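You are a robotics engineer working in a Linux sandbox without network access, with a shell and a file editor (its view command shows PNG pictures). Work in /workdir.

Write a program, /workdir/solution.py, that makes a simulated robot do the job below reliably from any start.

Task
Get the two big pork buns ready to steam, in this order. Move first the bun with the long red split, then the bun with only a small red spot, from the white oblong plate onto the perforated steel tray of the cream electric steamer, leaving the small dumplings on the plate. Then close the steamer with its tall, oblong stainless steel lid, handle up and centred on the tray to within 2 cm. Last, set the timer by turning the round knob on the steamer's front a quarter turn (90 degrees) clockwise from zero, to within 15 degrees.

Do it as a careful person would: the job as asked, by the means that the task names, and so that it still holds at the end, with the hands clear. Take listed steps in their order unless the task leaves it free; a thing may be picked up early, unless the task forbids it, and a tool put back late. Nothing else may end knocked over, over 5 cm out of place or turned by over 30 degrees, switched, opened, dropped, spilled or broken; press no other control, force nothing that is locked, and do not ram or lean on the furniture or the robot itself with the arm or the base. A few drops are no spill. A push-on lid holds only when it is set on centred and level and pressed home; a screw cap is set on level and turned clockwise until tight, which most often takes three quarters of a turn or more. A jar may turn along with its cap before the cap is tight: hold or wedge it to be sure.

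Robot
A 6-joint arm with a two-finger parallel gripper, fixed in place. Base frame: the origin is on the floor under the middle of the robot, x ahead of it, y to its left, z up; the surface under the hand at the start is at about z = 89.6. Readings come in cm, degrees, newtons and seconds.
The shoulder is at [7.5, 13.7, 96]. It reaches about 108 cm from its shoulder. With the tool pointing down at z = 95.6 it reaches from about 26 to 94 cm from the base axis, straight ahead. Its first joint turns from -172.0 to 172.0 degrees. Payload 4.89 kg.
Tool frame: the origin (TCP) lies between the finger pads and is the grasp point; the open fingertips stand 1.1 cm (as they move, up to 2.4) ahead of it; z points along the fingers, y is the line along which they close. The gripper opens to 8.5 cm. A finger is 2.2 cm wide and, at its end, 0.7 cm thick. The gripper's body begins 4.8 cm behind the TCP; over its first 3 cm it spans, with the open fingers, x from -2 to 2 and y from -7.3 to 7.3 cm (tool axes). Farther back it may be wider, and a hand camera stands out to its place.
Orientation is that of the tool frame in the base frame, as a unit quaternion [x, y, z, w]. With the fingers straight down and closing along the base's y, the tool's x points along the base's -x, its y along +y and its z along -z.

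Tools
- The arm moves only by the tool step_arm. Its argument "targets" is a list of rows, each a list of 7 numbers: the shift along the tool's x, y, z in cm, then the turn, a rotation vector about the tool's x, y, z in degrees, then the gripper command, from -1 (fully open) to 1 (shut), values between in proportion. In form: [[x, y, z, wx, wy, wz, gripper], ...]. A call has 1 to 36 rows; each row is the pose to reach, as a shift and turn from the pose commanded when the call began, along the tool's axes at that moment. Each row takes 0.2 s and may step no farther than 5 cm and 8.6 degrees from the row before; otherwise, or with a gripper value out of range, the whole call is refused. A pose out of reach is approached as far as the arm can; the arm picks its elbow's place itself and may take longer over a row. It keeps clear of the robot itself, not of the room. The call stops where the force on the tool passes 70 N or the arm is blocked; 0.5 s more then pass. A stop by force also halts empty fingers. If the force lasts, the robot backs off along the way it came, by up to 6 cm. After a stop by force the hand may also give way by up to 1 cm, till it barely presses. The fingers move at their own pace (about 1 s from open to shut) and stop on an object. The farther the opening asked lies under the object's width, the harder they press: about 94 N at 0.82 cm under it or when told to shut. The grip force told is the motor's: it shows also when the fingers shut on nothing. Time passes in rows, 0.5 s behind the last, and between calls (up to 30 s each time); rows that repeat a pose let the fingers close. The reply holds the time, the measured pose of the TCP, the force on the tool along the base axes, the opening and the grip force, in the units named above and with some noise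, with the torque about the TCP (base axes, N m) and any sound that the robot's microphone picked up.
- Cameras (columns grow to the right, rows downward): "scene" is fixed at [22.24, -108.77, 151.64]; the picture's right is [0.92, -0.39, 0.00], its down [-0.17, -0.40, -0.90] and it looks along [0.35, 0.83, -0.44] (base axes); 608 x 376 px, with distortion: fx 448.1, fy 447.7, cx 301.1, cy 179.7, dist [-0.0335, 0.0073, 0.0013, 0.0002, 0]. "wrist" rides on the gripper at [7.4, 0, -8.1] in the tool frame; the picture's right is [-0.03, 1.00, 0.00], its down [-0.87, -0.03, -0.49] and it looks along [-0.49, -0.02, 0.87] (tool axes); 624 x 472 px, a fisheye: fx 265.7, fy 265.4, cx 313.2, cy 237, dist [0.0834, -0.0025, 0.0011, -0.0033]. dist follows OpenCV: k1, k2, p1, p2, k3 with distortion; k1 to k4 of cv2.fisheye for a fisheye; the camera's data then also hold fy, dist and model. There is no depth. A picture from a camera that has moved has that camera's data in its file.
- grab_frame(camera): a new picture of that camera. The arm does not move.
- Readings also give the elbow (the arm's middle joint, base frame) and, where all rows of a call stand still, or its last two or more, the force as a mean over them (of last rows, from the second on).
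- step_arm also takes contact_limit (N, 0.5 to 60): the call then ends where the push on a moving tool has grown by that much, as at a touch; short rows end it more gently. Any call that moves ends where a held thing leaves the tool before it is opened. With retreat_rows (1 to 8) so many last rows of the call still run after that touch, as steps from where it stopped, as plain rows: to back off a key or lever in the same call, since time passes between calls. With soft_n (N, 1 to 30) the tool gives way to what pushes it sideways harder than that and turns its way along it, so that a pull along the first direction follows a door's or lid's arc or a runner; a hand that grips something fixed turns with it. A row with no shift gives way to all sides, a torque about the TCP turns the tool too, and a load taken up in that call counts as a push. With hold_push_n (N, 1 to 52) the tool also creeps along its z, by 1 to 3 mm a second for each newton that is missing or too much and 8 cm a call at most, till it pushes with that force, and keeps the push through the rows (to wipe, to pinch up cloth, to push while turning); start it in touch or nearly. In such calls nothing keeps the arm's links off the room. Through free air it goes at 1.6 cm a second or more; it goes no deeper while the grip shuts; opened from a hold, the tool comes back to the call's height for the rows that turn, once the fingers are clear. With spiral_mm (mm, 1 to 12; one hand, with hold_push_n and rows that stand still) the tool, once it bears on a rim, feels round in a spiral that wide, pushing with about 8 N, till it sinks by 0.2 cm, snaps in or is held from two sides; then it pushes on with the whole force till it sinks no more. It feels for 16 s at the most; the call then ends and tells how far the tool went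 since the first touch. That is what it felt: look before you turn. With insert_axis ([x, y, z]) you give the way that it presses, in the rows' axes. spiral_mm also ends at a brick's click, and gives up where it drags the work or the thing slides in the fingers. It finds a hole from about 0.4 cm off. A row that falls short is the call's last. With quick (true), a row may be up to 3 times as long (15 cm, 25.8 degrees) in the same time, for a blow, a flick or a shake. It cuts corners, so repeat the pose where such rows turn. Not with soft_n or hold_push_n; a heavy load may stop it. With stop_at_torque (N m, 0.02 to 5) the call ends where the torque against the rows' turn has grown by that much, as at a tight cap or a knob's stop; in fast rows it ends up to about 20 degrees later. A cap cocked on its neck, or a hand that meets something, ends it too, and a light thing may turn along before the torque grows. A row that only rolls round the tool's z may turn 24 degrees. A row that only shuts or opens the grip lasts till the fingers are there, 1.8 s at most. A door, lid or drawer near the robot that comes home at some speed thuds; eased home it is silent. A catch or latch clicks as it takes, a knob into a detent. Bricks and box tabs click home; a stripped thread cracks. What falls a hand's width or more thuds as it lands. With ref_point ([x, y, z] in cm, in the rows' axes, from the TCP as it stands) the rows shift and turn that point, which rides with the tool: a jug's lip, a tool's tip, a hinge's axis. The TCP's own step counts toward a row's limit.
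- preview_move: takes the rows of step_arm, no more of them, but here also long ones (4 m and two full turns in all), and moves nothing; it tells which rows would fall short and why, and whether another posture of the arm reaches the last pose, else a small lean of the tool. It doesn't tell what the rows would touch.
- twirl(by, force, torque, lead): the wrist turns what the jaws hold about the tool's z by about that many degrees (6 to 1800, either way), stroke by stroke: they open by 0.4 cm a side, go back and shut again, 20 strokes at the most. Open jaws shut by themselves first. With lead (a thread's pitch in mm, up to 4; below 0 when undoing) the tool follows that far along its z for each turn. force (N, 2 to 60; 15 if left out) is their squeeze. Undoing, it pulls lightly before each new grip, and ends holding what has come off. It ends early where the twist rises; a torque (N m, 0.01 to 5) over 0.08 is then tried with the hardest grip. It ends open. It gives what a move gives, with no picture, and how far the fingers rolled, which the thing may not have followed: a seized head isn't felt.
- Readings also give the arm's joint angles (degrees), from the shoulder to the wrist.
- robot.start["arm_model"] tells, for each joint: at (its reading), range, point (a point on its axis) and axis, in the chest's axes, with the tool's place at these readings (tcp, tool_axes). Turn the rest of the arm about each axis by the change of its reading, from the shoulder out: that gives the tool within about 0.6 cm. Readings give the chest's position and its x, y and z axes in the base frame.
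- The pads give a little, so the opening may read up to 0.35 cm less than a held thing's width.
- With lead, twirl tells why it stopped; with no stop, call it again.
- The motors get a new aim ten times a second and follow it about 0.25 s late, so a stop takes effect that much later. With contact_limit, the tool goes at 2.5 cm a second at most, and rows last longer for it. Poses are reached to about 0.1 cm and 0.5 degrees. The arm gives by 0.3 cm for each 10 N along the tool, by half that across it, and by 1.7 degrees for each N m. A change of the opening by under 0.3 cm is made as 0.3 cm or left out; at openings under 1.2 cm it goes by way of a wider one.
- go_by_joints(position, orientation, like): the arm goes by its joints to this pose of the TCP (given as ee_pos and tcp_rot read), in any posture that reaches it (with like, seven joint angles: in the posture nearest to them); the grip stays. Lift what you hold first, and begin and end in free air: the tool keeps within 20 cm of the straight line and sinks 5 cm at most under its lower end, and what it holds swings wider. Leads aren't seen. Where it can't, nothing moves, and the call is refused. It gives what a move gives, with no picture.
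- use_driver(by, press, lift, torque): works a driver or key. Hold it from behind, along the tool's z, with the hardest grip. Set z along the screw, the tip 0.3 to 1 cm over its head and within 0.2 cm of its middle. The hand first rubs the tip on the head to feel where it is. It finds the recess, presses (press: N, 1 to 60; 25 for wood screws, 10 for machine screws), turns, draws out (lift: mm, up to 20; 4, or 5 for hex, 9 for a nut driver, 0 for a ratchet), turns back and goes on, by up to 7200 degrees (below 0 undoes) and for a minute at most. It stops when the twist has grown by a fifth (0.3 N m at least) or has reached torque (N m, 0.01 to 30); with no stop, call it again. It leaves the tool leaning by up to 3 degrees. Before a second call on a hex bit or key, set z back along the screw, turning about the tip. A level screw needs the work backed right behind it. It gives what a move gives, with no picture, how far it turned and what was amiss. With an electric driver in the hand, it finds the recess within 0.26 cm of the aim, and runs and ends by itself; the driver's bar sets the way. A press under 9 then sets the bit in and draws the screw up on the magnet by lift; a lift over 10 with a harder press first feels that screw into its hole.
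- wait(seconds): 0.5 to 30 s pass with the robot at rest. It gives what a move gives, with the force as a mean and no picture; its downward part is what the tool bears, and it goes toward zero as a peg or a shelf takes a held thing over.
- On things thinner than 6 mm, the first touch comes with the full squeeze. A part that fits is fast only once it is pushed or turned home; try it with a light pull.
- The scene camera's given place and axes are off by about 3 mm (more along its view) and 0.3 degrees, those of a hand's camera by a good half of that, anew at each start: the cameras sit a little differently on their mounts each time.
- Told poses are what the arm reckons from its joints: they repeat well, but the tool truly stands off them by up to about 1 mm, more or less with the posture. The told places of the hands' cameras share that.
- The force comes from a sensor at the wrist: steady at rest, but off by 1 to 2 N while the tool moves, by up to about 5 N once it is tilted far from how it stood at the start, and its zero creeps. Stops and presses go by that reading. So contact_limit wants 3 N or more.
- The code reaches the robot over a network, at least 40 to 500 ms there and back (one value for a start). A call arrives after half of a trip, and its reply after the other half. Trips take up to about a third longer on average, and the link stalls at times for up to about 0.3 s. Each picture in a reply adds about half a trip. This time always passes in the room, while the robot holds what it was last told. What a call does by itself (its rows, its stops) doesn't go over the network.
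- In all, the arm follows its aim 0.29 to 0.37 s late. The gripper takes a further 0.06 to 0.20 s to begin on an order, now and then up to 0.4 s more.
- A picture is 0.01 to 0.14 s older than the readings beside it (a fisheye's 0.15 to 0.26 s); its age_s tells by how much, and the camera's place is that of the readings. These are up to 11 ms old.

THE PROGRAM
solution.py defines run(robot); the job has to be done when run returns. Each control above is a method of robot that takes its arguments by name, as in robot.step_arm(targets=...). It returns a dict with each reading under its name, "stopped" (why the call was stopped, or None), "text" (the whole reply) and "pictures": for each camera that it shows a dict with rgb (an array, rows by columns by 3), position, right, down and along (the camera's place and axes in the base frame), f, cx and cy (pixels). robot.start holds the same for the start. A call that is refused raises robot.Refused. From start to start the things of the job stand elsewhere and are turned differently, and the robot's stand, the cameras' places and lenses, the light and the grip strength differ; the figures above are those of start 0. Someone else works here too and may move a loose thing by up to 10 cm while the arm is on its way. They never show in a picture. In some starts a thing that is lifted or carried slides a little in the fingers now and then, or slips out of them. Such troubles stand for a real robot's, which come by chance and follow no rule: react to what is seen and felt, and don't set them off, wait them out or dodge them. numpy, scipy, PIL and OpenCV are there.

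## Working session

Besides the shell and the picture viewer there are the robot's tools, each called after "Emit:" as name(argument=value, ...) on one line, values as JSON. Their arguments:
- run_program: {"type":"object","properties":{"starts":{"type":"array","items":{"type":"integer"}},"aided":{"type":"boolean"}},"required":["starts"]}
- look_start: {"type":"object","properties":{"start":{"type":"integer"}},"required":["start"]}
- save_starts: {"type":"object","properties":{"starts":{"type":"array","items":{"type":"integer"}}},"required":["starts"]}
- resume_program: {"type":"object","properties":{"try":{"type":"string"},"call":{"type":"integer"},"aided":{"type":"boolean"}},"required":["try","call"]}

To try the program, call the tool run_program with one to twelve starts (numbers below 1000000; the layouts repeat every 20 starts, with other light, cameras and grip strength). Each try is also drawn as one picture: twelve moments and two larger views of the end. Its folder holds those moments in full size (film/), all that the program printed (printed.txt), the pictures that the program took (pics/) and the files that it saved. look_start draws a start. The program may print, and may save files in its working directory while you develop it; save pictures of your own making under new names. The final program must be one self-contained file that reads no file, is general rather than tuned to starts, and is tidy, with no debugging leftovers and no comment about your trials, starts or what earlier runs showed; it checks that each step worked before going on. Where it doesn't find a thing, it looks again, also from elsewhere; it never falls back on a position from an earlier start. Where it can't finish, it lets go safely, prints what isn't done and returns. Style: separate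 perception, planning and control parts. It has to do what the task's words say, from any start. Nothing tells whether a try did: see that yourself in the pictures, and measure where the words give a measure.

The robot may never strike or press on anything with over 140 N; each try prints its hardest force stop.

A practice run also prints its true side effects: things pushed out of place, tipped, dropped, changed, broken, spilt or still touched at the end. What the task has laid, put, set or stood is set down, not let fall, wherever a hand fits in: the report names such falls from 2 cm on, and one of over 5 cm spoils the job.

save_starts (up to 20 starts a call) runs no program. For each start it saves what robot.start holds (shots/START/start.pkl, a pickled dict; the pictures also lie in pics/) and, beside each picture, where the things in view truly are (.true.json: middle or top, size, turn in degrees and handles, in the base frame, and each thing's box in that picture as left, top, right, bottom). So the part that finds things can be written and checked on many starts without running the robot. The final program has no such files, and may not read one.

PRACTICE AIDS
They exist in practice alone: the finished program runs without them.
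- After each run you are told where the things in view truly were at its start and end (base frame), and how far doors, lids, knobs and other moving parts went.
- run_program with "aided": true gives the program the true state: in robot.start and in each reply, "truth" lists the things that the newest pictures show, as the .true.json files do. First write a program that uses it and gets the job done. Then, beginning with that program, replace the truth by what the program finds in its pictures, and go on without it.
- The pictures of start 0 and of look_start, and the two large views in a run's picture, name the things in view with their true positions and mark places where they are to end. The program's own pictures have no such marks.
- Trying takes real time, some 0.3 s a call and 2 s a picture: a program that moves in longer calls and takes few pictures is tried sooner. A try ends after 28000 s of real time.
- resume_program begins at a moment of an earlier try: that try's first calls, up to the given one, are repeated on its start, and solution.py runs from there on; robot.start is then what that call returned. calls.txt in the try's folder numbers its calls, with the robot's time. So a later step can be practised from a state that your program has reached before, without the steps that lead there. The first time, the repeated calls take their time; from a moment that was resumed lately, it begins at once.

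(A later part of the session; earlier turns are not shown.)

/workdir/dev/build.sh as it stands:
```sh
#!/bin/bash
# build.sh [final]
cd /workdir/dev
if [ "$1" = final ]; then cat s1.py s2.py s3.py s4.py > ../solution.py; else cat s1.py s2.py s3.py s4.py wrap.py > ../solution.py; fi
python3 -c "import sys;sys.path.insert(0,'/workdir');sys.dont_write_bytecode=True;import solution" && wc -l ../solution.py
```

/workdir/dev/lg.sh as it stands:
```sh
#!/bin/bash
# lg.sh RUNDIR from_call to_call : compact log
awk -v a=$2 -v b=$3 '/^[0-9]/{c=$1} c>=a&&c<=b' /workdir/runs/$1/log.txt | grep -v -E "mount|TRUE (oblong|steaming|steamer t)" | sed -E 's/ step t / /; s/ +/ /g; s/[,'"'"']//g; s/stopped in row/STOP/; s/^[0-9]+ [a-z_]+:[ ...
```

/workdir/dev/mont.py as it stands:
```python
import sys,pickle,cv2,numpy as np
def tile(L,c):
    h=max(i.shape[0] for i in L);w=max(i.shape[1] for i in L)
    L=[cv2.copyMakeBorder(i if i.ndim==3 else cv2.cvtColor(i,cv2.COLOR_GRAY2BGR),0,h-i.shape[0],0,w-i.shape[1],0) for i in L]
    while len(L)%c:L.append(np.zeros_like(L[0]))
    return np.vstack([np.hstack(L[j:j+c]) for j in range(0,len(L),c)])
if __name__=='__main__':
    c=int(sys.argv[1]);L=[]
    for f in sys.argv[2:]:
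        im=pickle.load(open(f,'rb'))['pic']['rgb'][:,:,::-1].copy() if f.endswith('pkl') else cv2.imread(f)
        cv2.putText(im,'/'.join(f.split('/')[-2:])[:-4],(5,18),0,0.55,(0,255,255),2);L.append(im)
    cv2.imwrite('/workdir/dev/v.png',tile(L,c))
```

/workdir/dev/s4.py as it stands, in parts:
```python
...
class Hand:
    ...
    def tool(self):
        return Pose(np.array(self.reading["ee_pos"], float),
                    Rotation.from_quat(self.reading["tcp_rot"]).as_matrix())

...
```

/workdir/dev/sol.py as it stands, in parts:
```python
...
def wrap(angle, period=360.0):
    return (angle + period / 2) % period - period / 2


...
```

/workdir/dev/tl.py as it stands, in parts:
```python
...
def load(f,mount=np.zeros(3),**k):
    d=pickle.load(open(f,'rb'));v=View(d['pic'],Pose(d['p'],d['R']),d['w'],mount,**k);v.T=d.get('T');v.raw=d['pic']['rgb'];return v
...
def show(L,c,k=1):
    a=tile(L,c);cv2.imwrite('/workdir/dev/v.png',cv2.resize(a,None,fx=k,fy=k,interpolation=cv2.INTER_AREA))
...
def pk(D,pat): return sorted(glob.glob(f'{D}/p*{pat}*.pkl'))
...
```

Emit:
run_program(starts=[45,46], aided=true)

```text
start 45: the program ran to its end; ended at 184 s after 115 calls; force stops 0; side effects: none; picture: runs/014_start45/film.png
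truly, at the start (base frame, cm): split pork bun middle [76.5, -25.2, 91.5]; steaming tray top [89.8, -0.6, 102.0], turned 96.0 degrees; round pork bun middle [82.3, -24.7, 91.4]; stainless steel steamer lid middle [56.5, -29.8, 97.8], turned 6.0 degrees; steamer timer knob middle [73.6, 1.3, 96.6], turned to 0.0 degrees (shut 0.0, open 270.0)
truly, at the end (base frame, cm): split pork bun middle [77.9, -14.9, 92.1]; steaming tray top [89.7, -0.5, 101.9], turned 96.0 degrees; round pork bun middle [82.3, -24.7, 91.4]; stainless steel steamer lid middle [56.5, -29.8, 97.8], turned 6.0 degrees; steamer timer knob middle [73.5, 1.3, 96.5], turned to 0.0 degrees (shut 0.0, open 270.0); left browning dial middle [88.9, -23.8, 100.0], turned to 48.0 degrees (shut 0.0, open 240.0); start button middle [75.2, -7.3, 94.7], slid to -0.0 (shut 0.0, open 0.2); keep-warm button middle [74.8, -3.8, 94.7], slid to -0.0 (shut 0.0, open 0.2); steaming tray middle [89.7, -0.5, 102.0], turned 96.0 degrees; left reheat button middle [89.3, -22.7, 94.4], slid to -0.0 (shut 0.0, open 0.2); left frozen button middle [89.9, -25.9, 94.4], slid to -0.0 (shut 0.0, open 0.2); food steamer middle [89.6, -0.5, 95.5], turned -84.0 degrees; left stop button middle [90.4, -29.0, 94.4], slid to -0.0 (shut 0.0, open 0.2); shumai dumpling middle [79.6, -30.1, 91.0]; left toaster lever middle [100.1, -25.1, 101.1], slid to -0.0 (shut 0.0, open 6.4); shumai dumpling middle [83.5, -30.1, 90.8]
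truly, parts that move: steamer timer knob turns from 0 (shut) to 270 (open) degrees: 0 at the start, 0 to 0 on the way, 0 at the end; keep-warm button slides from 0 (shut) to 2 (open) mm: -0 at the start, -0 to -0 on the way, -0 at the end; start button slides from 0 (shut) to 2 (open) mm: -0 at the start, -0 to -0 on the way, -0 at the end; left browning dial turns from 0 (shut) to 240 (open) degrees: 48 at the start, 48 to 48 on the way, 48 at the end; left reheat button slides from 0 (shut) to 2 (open) mm: -0 at the start, -0 to -0 on the way, -0 at the end; left toaster lever slides from 0 (shut) to 64 (open) mm: -0 at the start, -0 to -0 on the way, -0 at the end; left frozen button slides from 0 (shut) to 2 (open) mm: -0 at the start, -0 to -0 on the way, -0 at the end; left stop button slides from 0 (shut) to 2 (open) mm: -0 at the start, -0 to -0 on the way, -0 at the end
scenario [(3, 0.45), (2, 1.0)]
Stopped: the bun with the long split could not be carried over. Not done: move the bun with the long split onto the tray; move the bun with the small spot onto the tray; close the steamer; set the timer.

start 46: the program ran to its end; ended at 175 s after 105 calls; force stops 0; side effects: none; picture: runs/014_start46/film.png
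truly, at the start (base frame, cm): split pork bun middle [68.8, -21.4, 93.1]; steaming tray top [82.4, 3.1, 103.5], turned 95.0 degrees; round pork bun middle [74.6, -20.9, 92.9]; stainless steel steamer lid middle [46.7, -58.4, 99.4], turned -5.0 degrees; steamer timer knob middle [66.2, 5.2, 98.1], turned to 0.0 degrees (shut 0.0, open 270.0)
truly, at the end (base frame, cm): split pork bun middle [85.0, 3.2, 105.1]; steaming tray top [82.4, 3.1, 103.5], turned 95.0 degrees; round pork bun middle [77.7, 2.7, 105.2]; stainless steel steamer lid middle [46.7, -58.4, 99.4], turned -5.0 degrees; steamer timer knob middle [66.2, 5.2, 98.1], turned to 0.0 degrees (shut 0.0, open 270.0)
truly, parts that move: steamer timer knob turns from 0 (shut) to 270 (open) degrees: 0 at the start, 0 to 0 on the way, 0 at the end; start button slides from 0 (shut) to 2 (open) mm: -0 at the start, -0 to -0 on the way, -0 at the end; keep-warm button slides from 0 (shut) to 2 (open) mm: -0 at the start, -0 to -0 on the way, -0 at the end; left browning dial turns from 0 (shut) to 240 (open) degrees: 48 at the start, 48 to 48 on the way, 48 at the end; left reheat button slides from 0 (shut) to 2 (open) mm: -0 at the start, -0 to -0 on the way, -0 at the end; left frozen button slides from 0 (shut) to 2 (open) mm: -0 at the start, -0 to -0 on the way, -0 at the end; left toaster lever slides from 0 (shut) to 64 (open) mm: -0 at the start, -0 to -0 on the way, -0 at the end; left stop button slides from 0 (shut) to 2 (open) mm: -0 at the start, -0 to -0 on the way, -0 at the end
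scenario [(8, 0.9), None]
Done: move the bun with the long split onto the tray
Done: move the bun with the small spot onto the tray
Done: close the steamer
Done: set the timer
```

```bash
cd /workdir/dev && ./build.sh; ./lg.sh 014_start45 32 123 | grep -E "find_|fit_bun|TRUE split|STOP|INJ" | cut -c1-82 | head -24; python3 - <<'E'
from tl import *
D='/workdir/runs/014_start45';F=pk(D,'');print([(os.path.basename(f)[:9],round(wrap(load(f).tool.yaw-180)),round(180-load(f).tool.tilt)) for f in F[8:]])
S=[f for f in F[8:] if 'still' in f]
show([load(f).raw[60:440,80:560,::-1] for f in [F[8]]+S[:2]],3,0.85)
E
```

```text
1315 ../solution.py
 INJECT drop
 TRUE split pork bun {centre: [78.0 -14.8 92.1]}
 find_buns [B([ 81.97 -24.71 91.61] r2.90 l1.18 m1.0)] 
 fit_bun B([ 77.9 -15.13 91.61] r2.90 l1.63 m0.0) 
 fit_bun B([ 79.19 -14.01 91.61] r2.91 l0.63 m0.0) 
 find_tumbled_bun B([ 77.9 -15.13 91.61] r2.90 l1.63 m0.0) 
 fit_bun B([ 78.06 -14.64 91.61] r2.96 l1.64 m0.0) 
56 pick_bun 86.8 [ 77.94 -14.75 95.78] F [-0.2 -1.2 0.1] w 7.23 ff 0.1 STOP 3: the
57 pick_bun 88.2 [ 78.02 -14.81 95.69] F [0.3 -0.7 -0.6] w 7.23 ff 0.1 STOP 3: the
 find_buns [B([ 82.13 -24.79 91.61] r2.95 l1.54 m1.1)] 
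 fit_bun B([ 77.8 -15.09 91.61] r2.89 l1.53 m0.0) 
 fit_bun B([ 79.1 -14.01 91.61] r2.93 l0.60 m0.0) 
 find_tumbled_bun B([ 77.8 -15.09 91.61] r2.89 l1.53 m0.0) 
 fit_bun B([ 78.28 -15.79 91.61] r2.98 l0.51 m0.0) 
 find_buns [B([ 82.11 -24.78 91.61] r2.99 l1.59 m1.0)] 
 fit_bun B([ 77.79 -15.15 91.61] r2.89 l1.55 m0.0) 
 fit_bun B([ 79.07 -14.03 91.61] r2.92 l0.60 m0.0) 
 find_tumbled_bun B([ 77.79 -15.15 91.61] r2.89 l1.55 m0.0) 
79 pick_bun 127.8 [ 78.64 -15.8 102.77] F [1.3 -2.1 2.2] w 8.58 ff 0.5 STOP 2: the
 find_buns [B([ 82.14 -24.78 91.61] r2.98 l1.59 m1.0)] 
 fit_bun B([ 77.76 -15.18 91.61] r2.88 l1.54 m0.0) 
 fit_bun B([ 79.03 -14.05 91.61] r2.92 l0.59 m0.0) 
 find_tumbled_bun B([ 77.76 -15.18 91.61] r2.88 l1.54 m0.0) 
89 pick_bun 144.1 [ 75.75 -15.4 102.55] F [-0.3 -1.3 2.0] w 8.58 ff 0.3 STOP 2: th
[('p08_sees_', 6, 0), ('p09_still', 51, 0), ('p10_sees_', 6, 0), ('p11_still', -84, 6), ('p12_sees_', 6, 0), ('p13_sees_', 6, 0), ('p14_sees_', 6, 0), ('p15_still', 51, 0)]
```

View /workdir/dev/v.png

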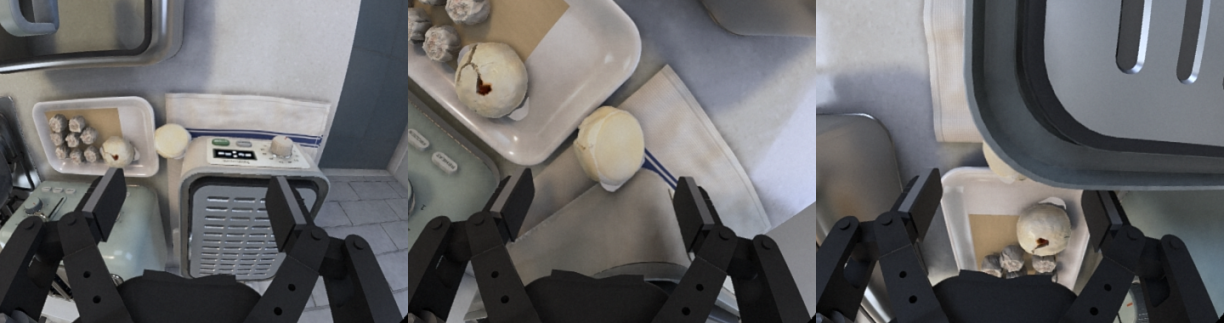

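```bash
cd /workdir/dev && cat build.sh && wc -l s1.py s2.py s3.py s4.py
```

```text
#!/bin/bash
# build.sh [final]
cd /workdir/dev
if [ "$1" = final ]; then cat s1.py s2.py s3.py s4.py > ../solution.py; else cat s1.py s2.py s3.py s4.py wrap.py > ../solution.py; fi
python3 -c "import sys;sys.path.insert(0,'/workdir');sys.dont_write_bytecode=True;import solution" && wc -l ../solution.py
  344 s1.py
  269 s2.py
  187 s3.py
  455 s4.py
 1255 total
```

```bash
cd /workdir/dev && cat s1.py
```

```text
"""Load two pork buns into a steamer, close its lid and set its timer.

The file has four parts: geometry, perception, planning and control. Lengths are in cm and
angles in degrees, in the robot's base frame unless said otherwise.
"""
from contextlib import suppress
from dataclasses import astuple, dataclass, replace

import cv2
import numpy as np
from scipy.spatial.transform import Rotation

# ======================================================================================
# Geometry
# ======================================================================================

UP = np.array([0.0, 0.0, 1.0])
TOOL_DOWN = np.diag([-1.0, 1.0, -1.0])
MAX_OPENING = 8.5


def rot(vector):
    """Rotation matrix of a rotation vector."""
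    return Rotation.from_rotvec(np.asarray(vector, float), degrees=True).as_matrix()


def rot_x(angle):
    return rot([angle, 0, 0])


def rot_y(angle):
    return rot([0, angle, 0])


def rot_z(angle):
    return rot([0, 0, angle])


def rot_vector(matrix):
    return Rotation.from_matrix(matrix).as_rotvec(degrees=True)


def wrap(angle, period=360.0):
    return (angle + period / 2) % period - period / 2


def unit(vectors):
    return vectors / (np.linalg.norm(vectors, axis=-1, keepdims=True) + 1e-12)


def level_distance(a, b):
    return float(np.hypot(a[0] - b[0], a[1] - b[1]))


def fingertip_lead(opening):
    """How far the fingertips stand ahead of the TCP at this opening."""
    return 2.4 - 1.3 * (opening / MAX_OPENING) ** 2.5


@dataclass(frozen=True)
class Pose:
    """Place and axes of the tool or of a thing."""
    place: np.ndarray
    axes: np.ndarray

    def at(self, points):
        return self.place + np.asarray(points, float) @ self.axes.T

    def local(self, points):
        return (np.asarray(points, float) - self.place) @ self.axes

    def shifted(self, by):
        return replace(self, place=self.place + np.asarray(by, float))

    def turned(self, vector, pivot=(0, 0, 0)):
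        """The pose turned about a pivot; the rotation vector and the pivot are in its own axes."""
        axes = self.axes @ rot(vector)
        return Pose(self.at(pivot) - axes @ pivot, axes)

    def backed(self, distance):
        return self.shifted(-distance * self.axes[:, 2])

    def at_height(self, z):
        return self.shifted((z - self.place[2]) * UP)

    @property
    def yaw(self):
        return float(np.degrees(np.arctan2(self.axes[1, 0], self.axes[0, 0])))

    @property
    def tilt(self):
        return float(np.degrees(np.arccos(np.clip(self.axes[2, 2], -1, 1))))


# ======================================================================================
# Perception: pictures
# ======================================================================================

class View:
    """A picture of the wrist's fisheye camera, with the tool's pose and opening at that time.

    mount corrects the camera's told place, along the tool's axes.
    """

    def __init__(self, picture, tool, opening, mount=(0, 0, 0), mask_gripper=True):
        self.tool, self.opening = tool, opening
        self.rgb = cv2.GaussianBlur(np.asarray(picture["rgb"], np.float32), (0, 0), 0.7)
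        self.gray = self.rgb.mean(axis=2)
        self.focal = np.array([picture["f"], picture["fy"]])
        self.centre = np.array([picture["cx"], picture["cy"]])
        self.dist = np.array(picture["dist"], float)
        self.place = np.array(picture["position"], float) + tool.axes @ mount
        self.axes = np.array([picture[k] for k in ("right", "down", "along")], float).T
        self.clear = self._clear_mask() if mask_gripper else np.ones_like(self.gray)

    def project(self, points):
        q = (np.asarray(points, float) - self.place) @ self.axes
        radius = np.hypot(q[..., 0], q[..., 1]) + 1e-9
        angle = np.minimum(np.arctan2(radius, q[..., 2]), 1.5)
        bent = angle * np.polyval([*self.dist[::-1], 1.0], angle ** 2)
        return q[..., :2] * (bent / radius)[..., None] * self.focal + self.centre

    def rays(self, pixels):
        normed = ((np.asarray(pixels, float) - self.centre) / self.focal).reshape(-1, 1, 2)
        flat = cv2.fisheye.undistortPoints(normed, np.eye(3), self.dist)[:, 0]
        return unit(np.column_stack([flat, np.ones(len(flat))]) @ self.axes.T)

    def ray_ends(self, rays, height):
        return self.place + rays * ((height - self.place[2]) / rays[:, 2])[:, None]

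    def sees(self, points):
        return sample(self.clear, self.project(points)) > 0.99

    def _clear_mask(self):
        """1 where the picture shows the room, 0 on the gripper and outside the lens's circle."""
        rows, columns = np.indices(self.gray.shape)
        radius = np.hypot(columns - self.centre[0], rows - self.centre[1]) / self.focal[0]
        hidden = (radius > 1.17).astype(np.uint8)
        half, tip = self.opening / 2, fingertip_lead(self.opening)
        # Each piece of the gripper spans two cross-sections: (half width, y from, y to, z).
        pieces = [((1.15, half, half + 0.9, tip), (1.15, half, half + 1.6, tip - 4.0)),
                  ((1.9, half, half + 3.0, tip - 4.0), (2.0, 0.5, 7.3, -7.0)),
                  ((2.0, 0.0, 4.0, -5.0), (3.8, 0.0, 7.3, -8.0))]
        for side in (-1, 1):
            for piece in pieces:
                corners = [(x, side * y, z) for width, y0, y1, z in piece
                           for x in (-width, width) for y in np.linspace(y0, y1, 4)]
                pixels = self.project(self.tool.at(corners)).round().astype(np.int32)
                cv2.fillConvexPoly(hidden, cv2.convexHull(pixels), 1)
        hidden[[0, -1], :] = hidden[:, [0, -1]] = 1
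        return 1 - cv2.dilate(hidden, np.ones((11, 11), np.uint8)).astype(np.float32)


def sample(image, pixels):
    """Values of a picture at an array of (column, row) places."""
    pixels = np.asarray(pixels, np.float32)
    grid = pixels.reshape(-1, pixels.shape[-2] if pixels.ndim > 1 else 1, 2)
    values = cv2.remap(image, grid, None, cv2.INTER_LINEAR)
    return values.reshape(pixels.shape[:-1] + image.shape[2:])


def level_grid(middle, half_size, pitch):
    """Points of a level square; columns run along x and rows along y."""
    steps = np.arange(-half_size, half_size + pitch / 2, pitch)
    x, y = np.meshgrid(steps, steps)
    return np.asarray(middle, float) + np.stack([x, y, np.zeros_like(x)], axis=-1)


# ======================================================================================
# Perception: outlines of rigid things
# ======================================================================================

@dataclass(frozen=True)
class Outline:
    """Points on a thing's edges, each with the edge's direction and its brighter side.

    A rounded edge is given by its centre line; bulge is its radius, toward the brighter side.
    """
    points: np.ndarray
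    along: np.ndarray
    bright: np.ndarray
    bulge: np.ndarray

    def __add__(self, other):
        return Outline(*(np.concatenate(pair) for pair in zip(astuple(self), astuple(other))))

    def only(self, chosen):
        return Outline(*(field[chosen] for field in astuple(self)))

    def placed(self, place, axes=np.eye(3)):
        return Outline(self.points @ axes.T + place, self.along @ axes.T, self.bright @ axes.T,
                       self.bulge)

    def seen_from(self, eye):
        """The points where sight lines from the eye graze the edges."""
        normals = unit(np.cross(self.along, self.points - eye))
        normals *= np.sign((normals * self.bright).sum(axis=1))[:, None]
        return self.points + self.bulge[:, None] * normals


def straight_edge(start, end, bright, spacing=0.5, bulge=0.0):
    start, end = np.array(start, float), np.array(end, float)
    count = round(np.linalg.norm(end - start) / spacing) + 1
    return Outline(np.linspace(start, end, count), np.tile(unit(end - start), (count, 1)),
                   np.tile(np.array(bright, float), (count, 1)), np.full(count, bulge))


def rounded_oblong(length, width, radius, bright_inside, spacing=0.5, bulge=0.0):
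    """Outline in the xy plane, with its length along x."""
    points, normals = [], []
    inner = np.array([length / 2 - radius, width / 2 - radius])
    corners = inner * np.array([[1, 1], [-1, 1], [-1, -1], [1, -1]])
    for k, corner in enumerate(corners):
        count = max(1, round(radius * np.pi / 2 / spacing))
        for angle in (k + (np.arange(count) + 0.5) / count) * np.pi / 2:
            normals.append([np.cos(angle), np.sin(angle)])
            points.append(corner)
        side = corners[(k + 1) % 4] - corner
        count = round(np.linalg.norm(side) / spacing)
        for step in range(count):
            normals.append([np.cos((k + 1) * np.pi / 2), np.sin((k + 1) * np.pi / 2)])
            points.append(corner + side * (step + 0.5) / count)
    points, normals = (np.pad(np.array(a), ((0, 0), (0, 1))) for a in (points, normals))
    return Outline(points + radius * normals, np.cross(UP, normals),
                   -normals if bright_inside else normals, np.full(len(points), bulge))


def search_outlines(view, outlines, middle, half_size, count=3):
    """Likely level poses, at the height of middle, of a thing made of level outlines."""
    pitch = 0.4
    reach = int(max(np.hypot(*o.points[:, :2].T).max() for o in outlines) / pitch) + 2
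    grid = level_grid(middle, half_size + reach * pitch, pitch)
    fields = []
    for outline in outlines:
        pixels = view.project(grid + outline.points[0, 2] * UP)
        image = cv2.GaussianBlur(np.log(sample(view.gray, pixels) + 20), (0, 0), 0.8)
        slope = np.dstack(np.gradient(image)[::-1])
        slope /= np.linalg.norm(slope, axis=2, keepdims=True) + 0.04
        fields.append((slope * sample(view.clear, pixels)[..., None]).astype(np.float32))
    yaws = np.arange(-90, 90, 3.0)
    scores = []
    for yaw in yaws:
        score = 0
        for outline, field in zip(outlines, fields):
            turned = outline.placed(0, rot_z(yaw))
            cells = np.round(turned.points[:, :2] / pitch).astype(int) + reach
            kernel = np.zeros((2 * reach + 1, 2 * reach + 1, 2), np.float32)
            np.add.at(kernel, (cells[:, 1], cells[:, 0]), turned.bright[:, :2] / len(cells))
            score = score + cv2.matchTemplate(field, kernel, cv2.TM_CCORR)
        scores.append(score)
    best, best_yaw = np.max(scores, axis=0), np.argmax(scores, axis=0)
    poses = []
    for _ in range(count):
        row, column = np.unravel_index(best.argmax(), best.shape)
        poses.append(Pose(grid[row + reach, column + reach], rot_z(yaws[best_yaw[row, column]])))
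        cv2.circle(best, (int(column), int(row)), 5, -9, -1)
    return poses


@dataclass(frozen=True)
class EdgeMatch:
    """For each point of an outline: where its edge lies in a picture, and how distinct it is."""
    view: View
    points: np.ndarray
    pixels: np.ndarray
    across: np.ndarray
    weights: np.ndarray
    in_view: np.ndarray

    def misses(self, pose):
        """Pixels by which the points, at this pose, lie on the bright side of their edges."""
        offsets = self.view.project(pose.at(self.points)) - self.pixels
        return (offsets * self.across).sum(axis=1)


def match_edges(view, outline, pose, span):
    """Look across each point of the outline, up to span cm, for its edge in the picture."""
    local = outline.seen_from(pose.local(view.place))
    points = pose.at(local)
    pixels = view.project(points)
    along = unit(view.project(pose.at(local + 0.05 * outline.along)) - pixels)
    across = np.stack([-along[:, 1], along[:, 0]], axis=1)
    to_bright = view.project(pose.at(local + 0.05 * outline.bright)) - pixels
    across *= np.sign((across * to_bright).sum(axis=1))[:, None]
    spans = np.clip(span * view.focal[0] / np.linalg.norm(points - view.place, axis=1), 1.5, 25)
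    steps = np.arange(-2 * np.ceil(spans.max()) - 4, 2 * np.ceil(spans.max()) + 5) / 2
    lines = pixels[:, None] + steps[None, :, None] * across[:, None]
    values = sample(view.gray, lines)
    steps = steps[1:-1]
    rise = (values[:, 2:] - values[:, :-2]) * (sample(view.clear, lines)[:, 1:-1] > 0.99)
    contrast = rise / (values[:, 1:-1] + 25)
    peaks = (rise >= np.roll(rise, 1, axis=1)) & (rise > np.roll(rise, -1, axis=1))
    nearness = np.clip(1 - 0.6 * (steps / spans[:, None]) ** 2, 0, None)
    merit = (np.sqrt(np.clip(contrast, 0, None)) * nearness * peaks)[:, 1:-1]
    index, best = np.arange(len(points)), merit.argmax(axis=1) + 1
    before, peak, after = (rise[index, best + k] for k in (-1, 0, 1))
    between = np.clip((after - before) / (2 * (2 * peak - before - after) + 1e-6), -0.5, 0.5)
    found = pixels + (steps[best] + between / 2)[:, None] * across
    weights = np.clip((contrast[index, best] - 0.025) / 0.06, 0, 1) * (merit.max(axis=1) > 0)
    in_view = view.sees(points)
    return EdgeMatch(view, local, found, across, weights * in_view, in_view)


@dataclass(frozen=True)
class Fit:
    """A fitted pose and the share of the visible outline that the picture confirms."""
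    pose: Pose
    support: float


def fit_outline(view, outline, guess, spans=(0.8, 0.5, 0.3, 0.2, 0.2),
                shift=(5.0, 5.0, 1.0), tilt=0.0, yaw=20.0):
    """Fit a thing's outline to its edges in the view, by robust least squares.

    shift (along the thing's axes), tilt and yaw tell how far the guess may be off.
    """
    spread = np.array([*shift, tilt, tilt, yaw])
    free = np.flatnonzero(spread)
    prior = 1 / spread[free] ** 2

    def moved(x):
        return Pose(guess.at(x[:3]), guess.axes @ rot(x[3:]))

    x = np.zeros(6)
    for span in spans:
        match = match_edges(view, outline, moved(x), span)
        for _ in range(3):
            misses = match.misses(moved(x))
            slopes = np.stack([(match.misses(moved(x + 1e-3 * np.eye(6)[k])) - misses) / 1e-3
                               for k in free], axis=1)
            weighted = slopes.T * match.weights / (1 + (misses / (8 * span)) ** 2) ** 2
            x[free] -= np.linalg.solve(weighted @ slopes + np.diag(prior),
                                       weighted @ misses + prior * x[free])
    confirmed = (np.abs(match.misses(moved(x))) < 1.5) & (match.weights > 0.2)
    return Fit(moved(x), float(confirmed.sum() / max(match.in_view.sum(), 0.4 * len(confirmed))))


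def best_fit(view, outline, guesses, least_support, **limits):
    """The pose that fits best when starting from these guesses; None if none fits well."""
    fits = [fit_outline(view, outline, guess, **limits) for guess in guesses]
    best = max(fits, key=lambda fit: fit.support)
    return best.pose if best.support >= least_support else None
```

```bash
cd /workdir/dev && cat s2.py
```

```text
def pad_edges(side):
    """Tip and far edge of a fully open finger pad, in the tool's axes."""
    y, tip = side * MAX_OPENING / 2, fingertip_lead(MAX_OPENING)
    return (straight_edge([-0.85, y, tip], [0.7, y, tip], [0, -side, 1], 0.08)
            + straight_edge([-1.1, y, tip - 0.4], [-1.1, y, tip - 3.2], [-1, -side, 0], 0.15))


PADS = pad_edges(-1) + pad_edges(1)


def measure_mount(picture, tool):
    """The camera's offset from its told place, from how it sees the open pads; or None."""
    view = View(picture, tool, MAX_OPENING, mask_gripper=False)
    fit = fit_outline(view, PADS, tool, spans=(0.6, 0.4, 0.2, 0.1), yaw=0.15)
    offset = -tool.local(fit.pose.place)
    return offset if fit.support > 0.85 and np.linalg.norm(offset) < 1.2 else None


# ======================================================================================
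# Perception: the steamer
# ======================================================================================

# The steamer's frame: origin in the middle of the tray's top, x from the front to the back.
STEAMER_HEIGHT = 12.7
TRAY = rounded_oblong(25.2, 17.25, 2.35, True).placed([0, 0, 0.15])
TRAY_REAR = TRAY.only(TRAY.points[:, 0] > 0)
PANEL_AXES = np.array([[0, 0, -1], [-1, 0, 0], [0, 1, 0]], float)
PANEL = (rounded_oblong(5.9, 2.5, 0.2, False, 0.2).placed([-14.94, -3.33, -4.32], PANEL_AXES)
         + rounded_oblong(2.8, 1.82, 0.9, False, 0.2).placed([-15.07, -5.06, -7.31], PANEL_AXES))
KNOB_FACE = np.array([-16.9, 3.64, -5.45])
KNOB_WIDTH = 3.1
POINTER_AT_ZERO = -135.0


def find_steamer(view, middle, half_size):
    """Search around middle for the tray; the steamer's front is the end toward the robot."""
    return best_fit(view, TRAY, search_outlines(view, [TRAY], middle, half_size), 0.8)


def measure_steamer(view, guess):
    """Pose of the steamer from a close view of its tray; None if it is not near the guess."""
    return best_fit(view, TRAY, [guess], 0.75, spans=(1.5, 0.8, 0.5, 0.3, 0.2))


def track_steamer(view, steamer, outline=TRAY):
    """The steamer's pose if it still stands there, else where it has been moved; or None."""
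    fit = fit_outline(view, outline, steamer, shift=(5, 5, 0))
    if fit.support > 0.65 and level_distance(fit.pose.place, steamer.place) < 0.7:
        return steamer
    guesses = search_outlines(view, [outline], steamer.place, 14)
    return best_fit(view, outline, guesses, 0.8, shift=(5, 5, 0))


def measure_panel(view, steamer):
    """The steamer's pose refined by the display and start button beside the knob; or None."""
    return best_fit(view, PANEL, [steamer], 0.7, spans=(1.2, 0.6, 0.3, 0.2, 0.2),
                    shift=(1, 1, 0), yaw=0)


def read_timer(view, steamer):
    """The knob's clockwise turn from zero, by the red pointer on its face; or None."""
    grid = level_grid([0, 0, 0], 1.5, 0.04)
    face = grid[..., :2]
    colour = np.log(sample(view.rgb, view.project(steamer.at(KNOB_FACE + grid @ PANEL_AXES.T))) + 8)
    on_face = np.linalg.norm(face, axis=2) < 1.45
    redness = colour[..., 0] - colour[..., 1]
    redness = (redness - np.median(redness[on_face])) * on_face
    if redness.max() < 0.07:
        return None
    _, labels = cv2.connectedComponents((redness > 0.4 * redness.max()).astype(np.uint8))
    pointer = labels == labels.flat[redness.argmax()]
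    if pointer.sum() < 20:
        return None
    middle = np.average(face[pointer], axis=0, weights=redness[pointer])
    spreads, directions = np.linalg.eigh(np.cov(face[pointer].T, aweights=redness[pointer]))
    if spreads[1] < 2 * spreads[0]:
        return None
    right, up = directions[:, 1] * np.sign(directions[:, 1] @ middle)
    return float(wrap(np.degrees(np.arctan2(right, up))) - POINTER_AT_ZERO)


# ======================================================================================
# Perception: the lid
# ======================================================================================

# The lid's frame: origin in the middle of its foot, x along its length; the handle runs along y.
LID_HANDLE = np.array([0.0, 0.0, 16.8])
HANDLE_WIDTH = 2.25
LID_SEAT = np.array([0.0, 0.0, -1.0])
GASKET = (rounded_oblong(23.13, 16.46, 2.07, True, bulge=0.54).placed([0, 0, 10.94])
          + rounded_oblong(24.47, 17.59, 2.59, False, bulge=-0.46).placed([0, 0, 11.24]))
LID_FROM_AFAR = [rounded_oblong(22.0, 15.4, 1.5, True).placed([0, 0, 10.9]),
                 rounded_oblong(26.4, 18.6, 3.0, False).placed([0, 0, 10.0]),
                 rounded_oblong(2.3, 9.6, 0.5, True).placed([0, 0, 16.9])]


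def facing_away(lid):
    """Of the lid's two equal poses, the one whose x points away from the robot or to its right."""
    bearing = np.degrees(np.arctan2(lid.place[1], lid.place[0]))
    return lid if abs(wrap(lid.yaw - bearing + 30)) < 90 else lid.turned([0, 0, 180])


def lid_variants(lid):
    """The lid's pose, and poses a little shifted or tilted from it."""
    ways = np.array([[1, 0, 0], [-1, 0, 0], [0, 1, 0], [0, -1, 0]])
    return ([lid] + [lid.shifted(0.7 * way) for way in ways]
            + [lid.turned(6 * way, pivot=GASKET.points.mean(axis=0)) for way in ways])


def find_lid(view, middle, half_size):
    """Search for the lid, standing handle up around middle; or None."""
    found = search_outlines(view, LID_FROM_AFAR, middle, half_size)
    guesses = [guess for lid in found for guess in lid_variants(facing_away(lid))]
    return best_fit(view, GASKET, guesses, 0.75, tilt=2.0)


def measure_lid(view, guess):
    """Pose of the lid from a close view; None if it is not near the guess."""
    return best_fit(view, GASKET, lid_variants(guess), 0.7, spans=(0.8, 0.5, 0.4, 0.3, 0.2, 0.2),
                    tilt=3.0)


def measure_held_lid(view, guess):
    """Pose of the lid whose handle is between the pads, where it may slide and swing; or None."""
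    x, _, z = view.tool.local(guess.at(LID_HANDLE))
    guesses = [Pose(view.tool.at([x, 0, z + slide]), guess.axes).turned([0, swing, 0])
               for swing in range(-9, 25, 3) for slide in (0, 0.8, 1.6)]
    handle = best_fit(view, GASKET.placed(-LID_HANDLE), guesses, 0.68,
                      shift=(0, 1, 1), tilt=5.0, yaw=2.0)
    return handle and Pose(handle.at(-LID_HANDLE), handle.axes)


# ======================================================================================
# Perception: the buns
# ======================================================================================

BUN_RADII = (2.85, 3.0, 3.15)
BUN_FLATNESS = 0.69
BUN_CENTRE_HEIGHT = 1.6
PLATE_FLOOR = 0.6
MARK_HEIGHT = 1.7
LEAST_LIKENESS = 0.85


@dataclass(frozen=True)
class Bun:
    """A bun's middle and radius, how bun-like it looks and its red mark's length (0: not seen)."""
    centre: np.ndarray
    radius: float
    likeness: float
    mark: float = 0.0


class DoughMap:
    """The colours and rims in a view, free of the camera's colour cast."""

    def __init__(self, view):
        self.view = view
        light = view.rgb[(view.clear > 0) & (view.gray > 60) & (view.rgb.max(axis=2) < 245)]
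        cast = np.median(light / light.mean(axis=1, keepdims=True), axis=0) if len(light) else 1.0
        red, green, blue = np.moveaxis(np.log(view.rgb / cast + 8).astype(np.float32), 2, 0)
        self.light = (red + green) / 2
        self.yellow = self.light - blue
        self.red = red - green
        # Dough is more yellow than the plate, the tray and the counter, and less than the paper.
        self.dough = np.interp(self.yellow, [0.02, 0.08, 0.3, 0.42], [0, 1, 1, 0]).astype(np.float32)
        tensor = 0
        for channel, noise, blur in ((self.light, 0.015, 0.6), (self.yellow, 0.005, 1.2)):
            gy, gx = np.gradient(cv2.GaussianBlur(channel, (0, 0), blur) / noise)
            tensor = tensor + np.dstack([gx * gx - gy * gy, 2 * gx * gy, gx * gx + gy * gy])
        self.rims = (tensor[..., :2] / (tensor[..., 2:] + 1)).astype(np.float32)

    def red_marks(self):
        """For each red patch below the camera, the sight lines of its pixels."""
        red = (self.red > 0.27) & (self.yellow > 0.15) & (self.view.clear > 0)
        count, labels = cv2.connectedComponents(red.astype(np.uint8))
        for label in range(1, count):
            rows, columns = np.nonzero(labels == label)
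            if len(rows) >= 5 and self.red[rows, columns].max() > 0.34:
                rays = self.view.rays(np.stack([columns, rows], axis=1))
                if rays[:, 2].max() < -0.3:
                    yield rays

    def likeness(self, centres, radius):
        """For each centre: how well a round, cream-coloured body with a clear rim shows there."""
        view, radii = self.view, radius * np.array([1, 1, BUN_FLATNESS])
        sight = ((view.place - centres) / radii)[:, None]
        nearness = 1 / (sight ** 2).sum(axis=2, keepdims=True)
        sideways = unit(np.cross(sight, [1.0, 0.1, 0.0]))
        angles = np.linspace(0, 2 * np.pi, 48, endpoint=False)[:, None]
        ring = np.cos(angles) * sideways + np.sin(angles) * unit(np.cross(sight, sideways))
        contour = (sight * nearness + np.sqrt(np.abs(1 - nearness)) * ring) * radii
        middle = view.project(centres)[:, None]
        spokes = view.project(centres[:, None] + contour) - middle
        tx, ty = np.moveaxis(unit(np.roll(spokes, 1, axis=1) - np.roll(spokes, -1, axis=1)), 2, 0)
        direction = np.stack([ty * ty - tx * tx, -2 * tx * ty], axis=-1)

        def on_ring(image, share):
            return sample(image, middle + share * spokes)

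        rim = np.max([cv2.blur((on_ring(self.rims, share) * direction).sum(axis=2), (3, 1))
                      * (1 - 40 * (share - 1) ** 2) for share in (0.92, 0.96, 1, 1.04, 1.08)], axis=0)
        body = (0.25 * on_ring(self.dough, 0.5) + 0.55 * on_ring(self.dough, 0.9)
                - 0.3 * on_ring(self.dough, 1.12))
        shade = np.tanh((on_ring(self.light, 0.9) - on_ring(self.light, 1.12)) / 0.15)
        seen = on_ring(view.clear, 1.0)
        return ((rim + body + 0.3 * shade) * seen).mean(axis=1) / np.maximum(seen.mean(axis=1), 0.9)


def fit_bun(dough_map, guess, reach):
    """The best fitting bun within reach of the guess, at its height."""
    def around(middle, half_size, pitch):
        grid = level_grid(middle, half_size, pitch).reshape(-1, 3)
        return grid[np.linalg.norm(grid - middle, axis=1) <= half_size]

    centres = around(guess, reach, 0.3)
    centres = around(centres[dough_map.likeness(centres, BUN_RADII[1]).argmax()], 0.6, 0.12)
    scores = np.array([dough_map.likeness(centres, radius) for radius in BUN_RADII])
    weights = np.exp((scores - scores.max()) / 0.02)
    weights /= weights.sum()
    return Bun(weights.sum(axis=0) @ centres, float(weights.sum(axis=1) @ BUN_RADII),
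               float(scores.max()))


def resting_height(steamer, place):
    """The height of the middle of a bun that lies at this place: on the tray, or on the plate."""
    x, y, _ = steamer.local(place)
    support = 0 if abs(x) < 15 and abs(y) < 11 else PLATE_FLOOR - STEAMER_HEIGHT
    return steamer.place[2] + support + BUN_CENTRE_HEIGHT


def find_buns(view, steamer):
    """The buns that show a red mark; those with the longest marks first."""
    dough_map = DoughMap(view)
    marks = []
    for rays in dough_map.red_marks():
        on_tray = view.ray_ends(rays, steamer.place[2] + BUN_CENTRE_HEIGHT + MARK_HEIGHT)
        points = view.ray_ends(rays, resting_height(steamer, on_tray.mean(axis=0)) + MARK_HEIGHT)
        length = float(4 * np.sqrt(np.linalg.eigvalsh(np.cov(points.T))[-1]))
        if 0.5 < length < 7:
            marks.append((length, points.mean(axis=0)))
    buns = []
    for length, place in sorted(marks, key=lambda mark: -mark[0])[:12]:
        bun = fit_bun(dough_map, place - MARK_HEIGHT * UP, 2.7)
        if bun.likeness > LEAST_LIKENESS and all(level_distance(bun.centre, other.centre) > 4
                                                 for other in buns):
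            buns.append(replace(bun, mark=length))
    return buns


def find_tumbled_bun(view, earlier, steamer, middle, others):
    """A bun near middle whose mark is hidden; or None.

    It is the most bun-like thing that the earlier view does not show, the other buns aside.
    """
    now, before = DoughMap(view), DoughMap(earlier)
    centres = level_grid(middle, 18, 0.6).reshape(-1, 3)
    centres[:, 2] = [resting_height(steamer, centre) for centre in centres]
    for other in others:
        off_sight = np.cross(unit(centres - view.place), other.centre - view.place)
        centres = centres[np.linalg.norm(off_sight, axis=1) > other.radius + 0.5]
    for _ in range(6):
        bun = fit_bun(now, centres[now.likeness(centres, BUN_RADII[1]).argmax()], 0.6)
        if bun.likeness > max(1.15, fit_bun(before, bun.centre, 1.5).likeness + 0.42):
            return bun
        centres = centres[np.linalg.norm(centres - bun.centre, axis=1) > 3]
    return None
```

```bash
cd /workdir/dev && cat s3.py
```

```text
# ======================================================================================
# Planning
# ======================================================================================

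ROUGH_COUNTER_HEIGHT = 89.6
TRAVEL_HEIGHT = 24.0
BUN_GRIP_RISE = 1.2
HANDLE_GRIP_DEPTH = 0.4
SHOULDER = np.array([6.0, 0.0, 96.0])
ARM_REACH = 80.0

# Stations on the lid's way, as (height, distance ahead) from its seat.
BEFORE_STEAMER = (12.0, -32.0)
OVER_BUNS = (12.0, -7.0)
OVER_SEAT = (3.5, 0.0)


@dataclass(frozen=True)
class BunKind:
    """The openings that pass over a bun and that hold it gently, and its place along the tray."""
    name: str
    loose: float
    snug: float
    slot: float


SPLIT_BUN = BunKind("the bun with the long split", 7.2, 4.4, 2.5)
SPOT_BUN = BunKind("the bun with the small spot", 6.7, 3.9, -5.0)
BUN_KINDS = (SPLIT_BUN, SPOT_BUN)


def name_buns(buns):
    """Tell the buns apart by their marks: by comparison if both show, else by the length."""
    if len(buns) >= 2:
        return dict(zip(BUN_KINDS, buns)) if buns[0].mark > 1.4 * buns[1].mark else {}
    return {SPLIT_BUN if bun.mark > 1.6 else SPOT_BUN: bun for bun in buns}


@dataclass(frozen=True)
class Block:
    """An obstacle: a box between two corners in some frame, with a rounded skin."""
    frame: Pose
    low: tuple
    high: tuple
    skin: float = 2.0

    def intrusion(self, points):
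        """How deep the deepest of the points lies under the skin."""
        local = self.frame.local(points)
        beyond = np.maximum(self.low - local, local - self.high)
        distance = np.linalg.norm(np.maximum(beyond, 0), axis=1) + np.minimum(beyond.max(axis=1), 0)
        return max(0.0, self.skin - distance.min())


def steamer_block(steamer):
    return Block(steamer, (-15.5, -11, -STEAMER_HEIGHT), (15.5, 11, -2))


def lid_blocks(lid):
    return [Block(lid, (-14, -10, 0), (14, 10, 11.5)), Block(lid, (-1.2, -5, 0), (1.2, 5, 17.2))]


def appliance_block(steamer, rear_bun):
    """The room behind the plate, which is taken up by other appliances."""
    return Block(Pose(rear_bun.centre, steamer.axes), (6.3, -40, -3), (40, 9, 18), 3.0)


def bun_block(bun):
    return Block(Pose(bun.centre, np.eye(3)), (0, 0, -2), (0, 0, 0), bun.radius + 1.0)


def hand_points(opening):
    """Points on the outside of the fingers, the gripper's body and the camera, in tool axes."""
    half, tip = opening / 2, fingertip_lead(opening)
    sections = [(-1.1, 1.1, half + 0.7, tip), (-1.1, 1.1, half + 1.6, tip - 4), (-2, 2, 7.3, -5),
                (-2, 2, 7.3, -8), (-5.7, 10, 2, -8.3), (-5.7, 10, 2, -12), (-4.5, 4.5, 4, -18)]
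    return np.array([(x, side * y, z) for x0, x1, y, z in sections
                     for x in (x0, x1) for side in (-1, 1)])


def arm_stretch(tool):
    """How far the wrist lies from the shoulder, in the arm's plane, at this pose of the tool."""
    wrist = tool.backed(24.2).place - SHOULDER
    offset = 13.4
    heading = np.arctan2(wrist[1], wrist[0]) - np.arcsin(min(1, offset / np.hypot(*wrist[:2])))
    normal = np.array([-np.sin(heading), np.cos(heading), 0])
    return np.linalg.norm(wrist - 10 * unit(np.cross(tool.axes[:, 2], normal)) - offset * normal)


def within_reach(tool):
    """The pose, drawn toward the robot at the same height as far as the arm needs."""
    while arm_stretch(tool) > ARM_REACH and level_distance(tool.place, SHOULDER) > 30:
        tool = tool.shifted(unit((SHOULDER - tool.place) * [1, 1, 0]))
    return tool


def downward(yaw=0.0, lean=0.0):
    """Tool axes with the fingers pointing down and, by lean, toward the heading yaw."""
    return rot_z(yaw) @ rot_y(-lean) @ TOOL_DOWN


def vantage(target, height, yaw=0.0, lean=0.0):
    """A tool pose this high over the target that shows it clear of the fingers."""
    ahead = height * np.tan(np.radians(17 - lean))
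    return within_reach(Pose(target + rot_z(yaw) @ [ahead - 3, 0, height], downward(yaw, lean)))


def bun_grasp(bun, yaw, blocks, failed_grasps):
    """The tool pose that takes the bun by its sides with the most room, unlike any that failed."""
    def grasp(turn, lean):
        return Pose(bun.centre + BUN_GRIP_RISE * UP, downward(yaw + turn, lean))

    def cost(turn, lean):
        tool = grasp(turn, lean)
        points = np.concatenate([tool.backed(d).at(hand_points(7.2)) for d in (0, 4, 8)])
        crowding = sum(block.intrusion(points) ** 2 for block in blocks)
        strain = max(0, arm_stretch(tool) - ARM_REACH) ** 2 + (turn / 25) ** 2 + (lean / 18) ** 2
        repeats = sum(level_distance(tool.place, failed.place) < 2
                      and abs(wrap(tool.yaw - failed.yaw, 180)) < 35 for failed in failed_grasps)
        return crowding + strain + 20 * repeats

    choices = [(turn, lean) for turn in range(-90, 91, 15) for lean in range(-12, 25, 6)]
    return grasp(*min(choices, key=lambda choice: cost(*choice)))


def bun_over(steamer, x, y, height):
    """The tool pose that holds a bun this high over the tray's level, in the steamer's frame."""
    return Pose(steamer.at([x, y, height + BUN_CENTRE_HEIGHT + BUN_GRIP_RISE]),
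                downward(steamer.yaw, 12))


def bun_way(tool, steamer):
    """Tool poses that lift a bun and bring it round to the steamer's front, over open counter."""
    front = bun_over(steamer, -21, 0, 4.0)
    rise = front.place[2] - tool.place[2]
    if rise < 6:
        return [tool.backed(4)]
    return [tool.backed(4), tool.backed(rise).at_height(front.place[2]),
            bun_over(steamer, -21, steamer.local(tool.place)[1], 4.0), front]


def lies_on_tray(bun, steamer):
    """Whether the bun lies on the tray where the lid will clear it."""
    x, y, z = steamer.local(bun.centre)
    return abs(x) < 9.5 and abs(y) < 5.5 and z > 0


def handle_grasp(lid, lean):
    axes = downward(lid.yaw, lean) @ rot_z(-90)
    return Pose(lid.at(LID_HANDLE), axes).backed(-HANDLE_GRIP_DEPTH)


def lid_over(steamer, height, ahead=0.0):
    """The lid's pose, level and this high over its seat."""
    return Pose(steamer.at(LID_SEAT + [ahead, 0, height]), steamer.axes)


def lid_lifted(lid, steamer):
    """The lid's pose straight above where it stands, high enough to pass over the buns."""
    return lid.at_height(max(lid_over(steamer, 7).place[2], lid.place[2] + 3))


def handle_lean(lid, steamer):
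    """The least lean of the tool that reaches along the lid's way; more lean lets the lid swing."""
    way = [lid, lid_lifted(lid, steamer), lid_over(steamer, *OVER_BUNS), lid_over(steamer, *OVER_SEAT)]
    return next((lean for lean in range(14, 34, 2)
                 if max(arm_stretch(handle_grasp(pose, lean)) for pose in way) <= ARM_REACH), 34)


def carried(pose, frame, new_frame):
    """Where a pose goes that is fixed to a frame, when the frame goes to new_frame."""
    return Pose(new_frame.at(frame.local(pose.place)), new_frame.axes @ frame.axes.T @ pose.axes)


def is_seated(lid, steamer, gap):
    """Whether the lid is centred and level, and at most this gap above its seat."""
    x, y, z = steamer.local(lid.place) - LID_SEAT
    return np.hypot(x, y) < 1.0 and z < gap and lid.tilt < 3.0


def knob_pose(steamer, distance, roll=0.0, aside=0.0, above=0.0):
    """The tool facing the knob, this far before its face and rolled clockwise, camera on top."""
    axes = steamer.axes @ rot_x(roll)
    return Pose(steamer.at(KNOB_FACE) + axes @ [-distance, aside, above + 0.15],
                axes @ downward(0, 80) @ rot_z(180))
```

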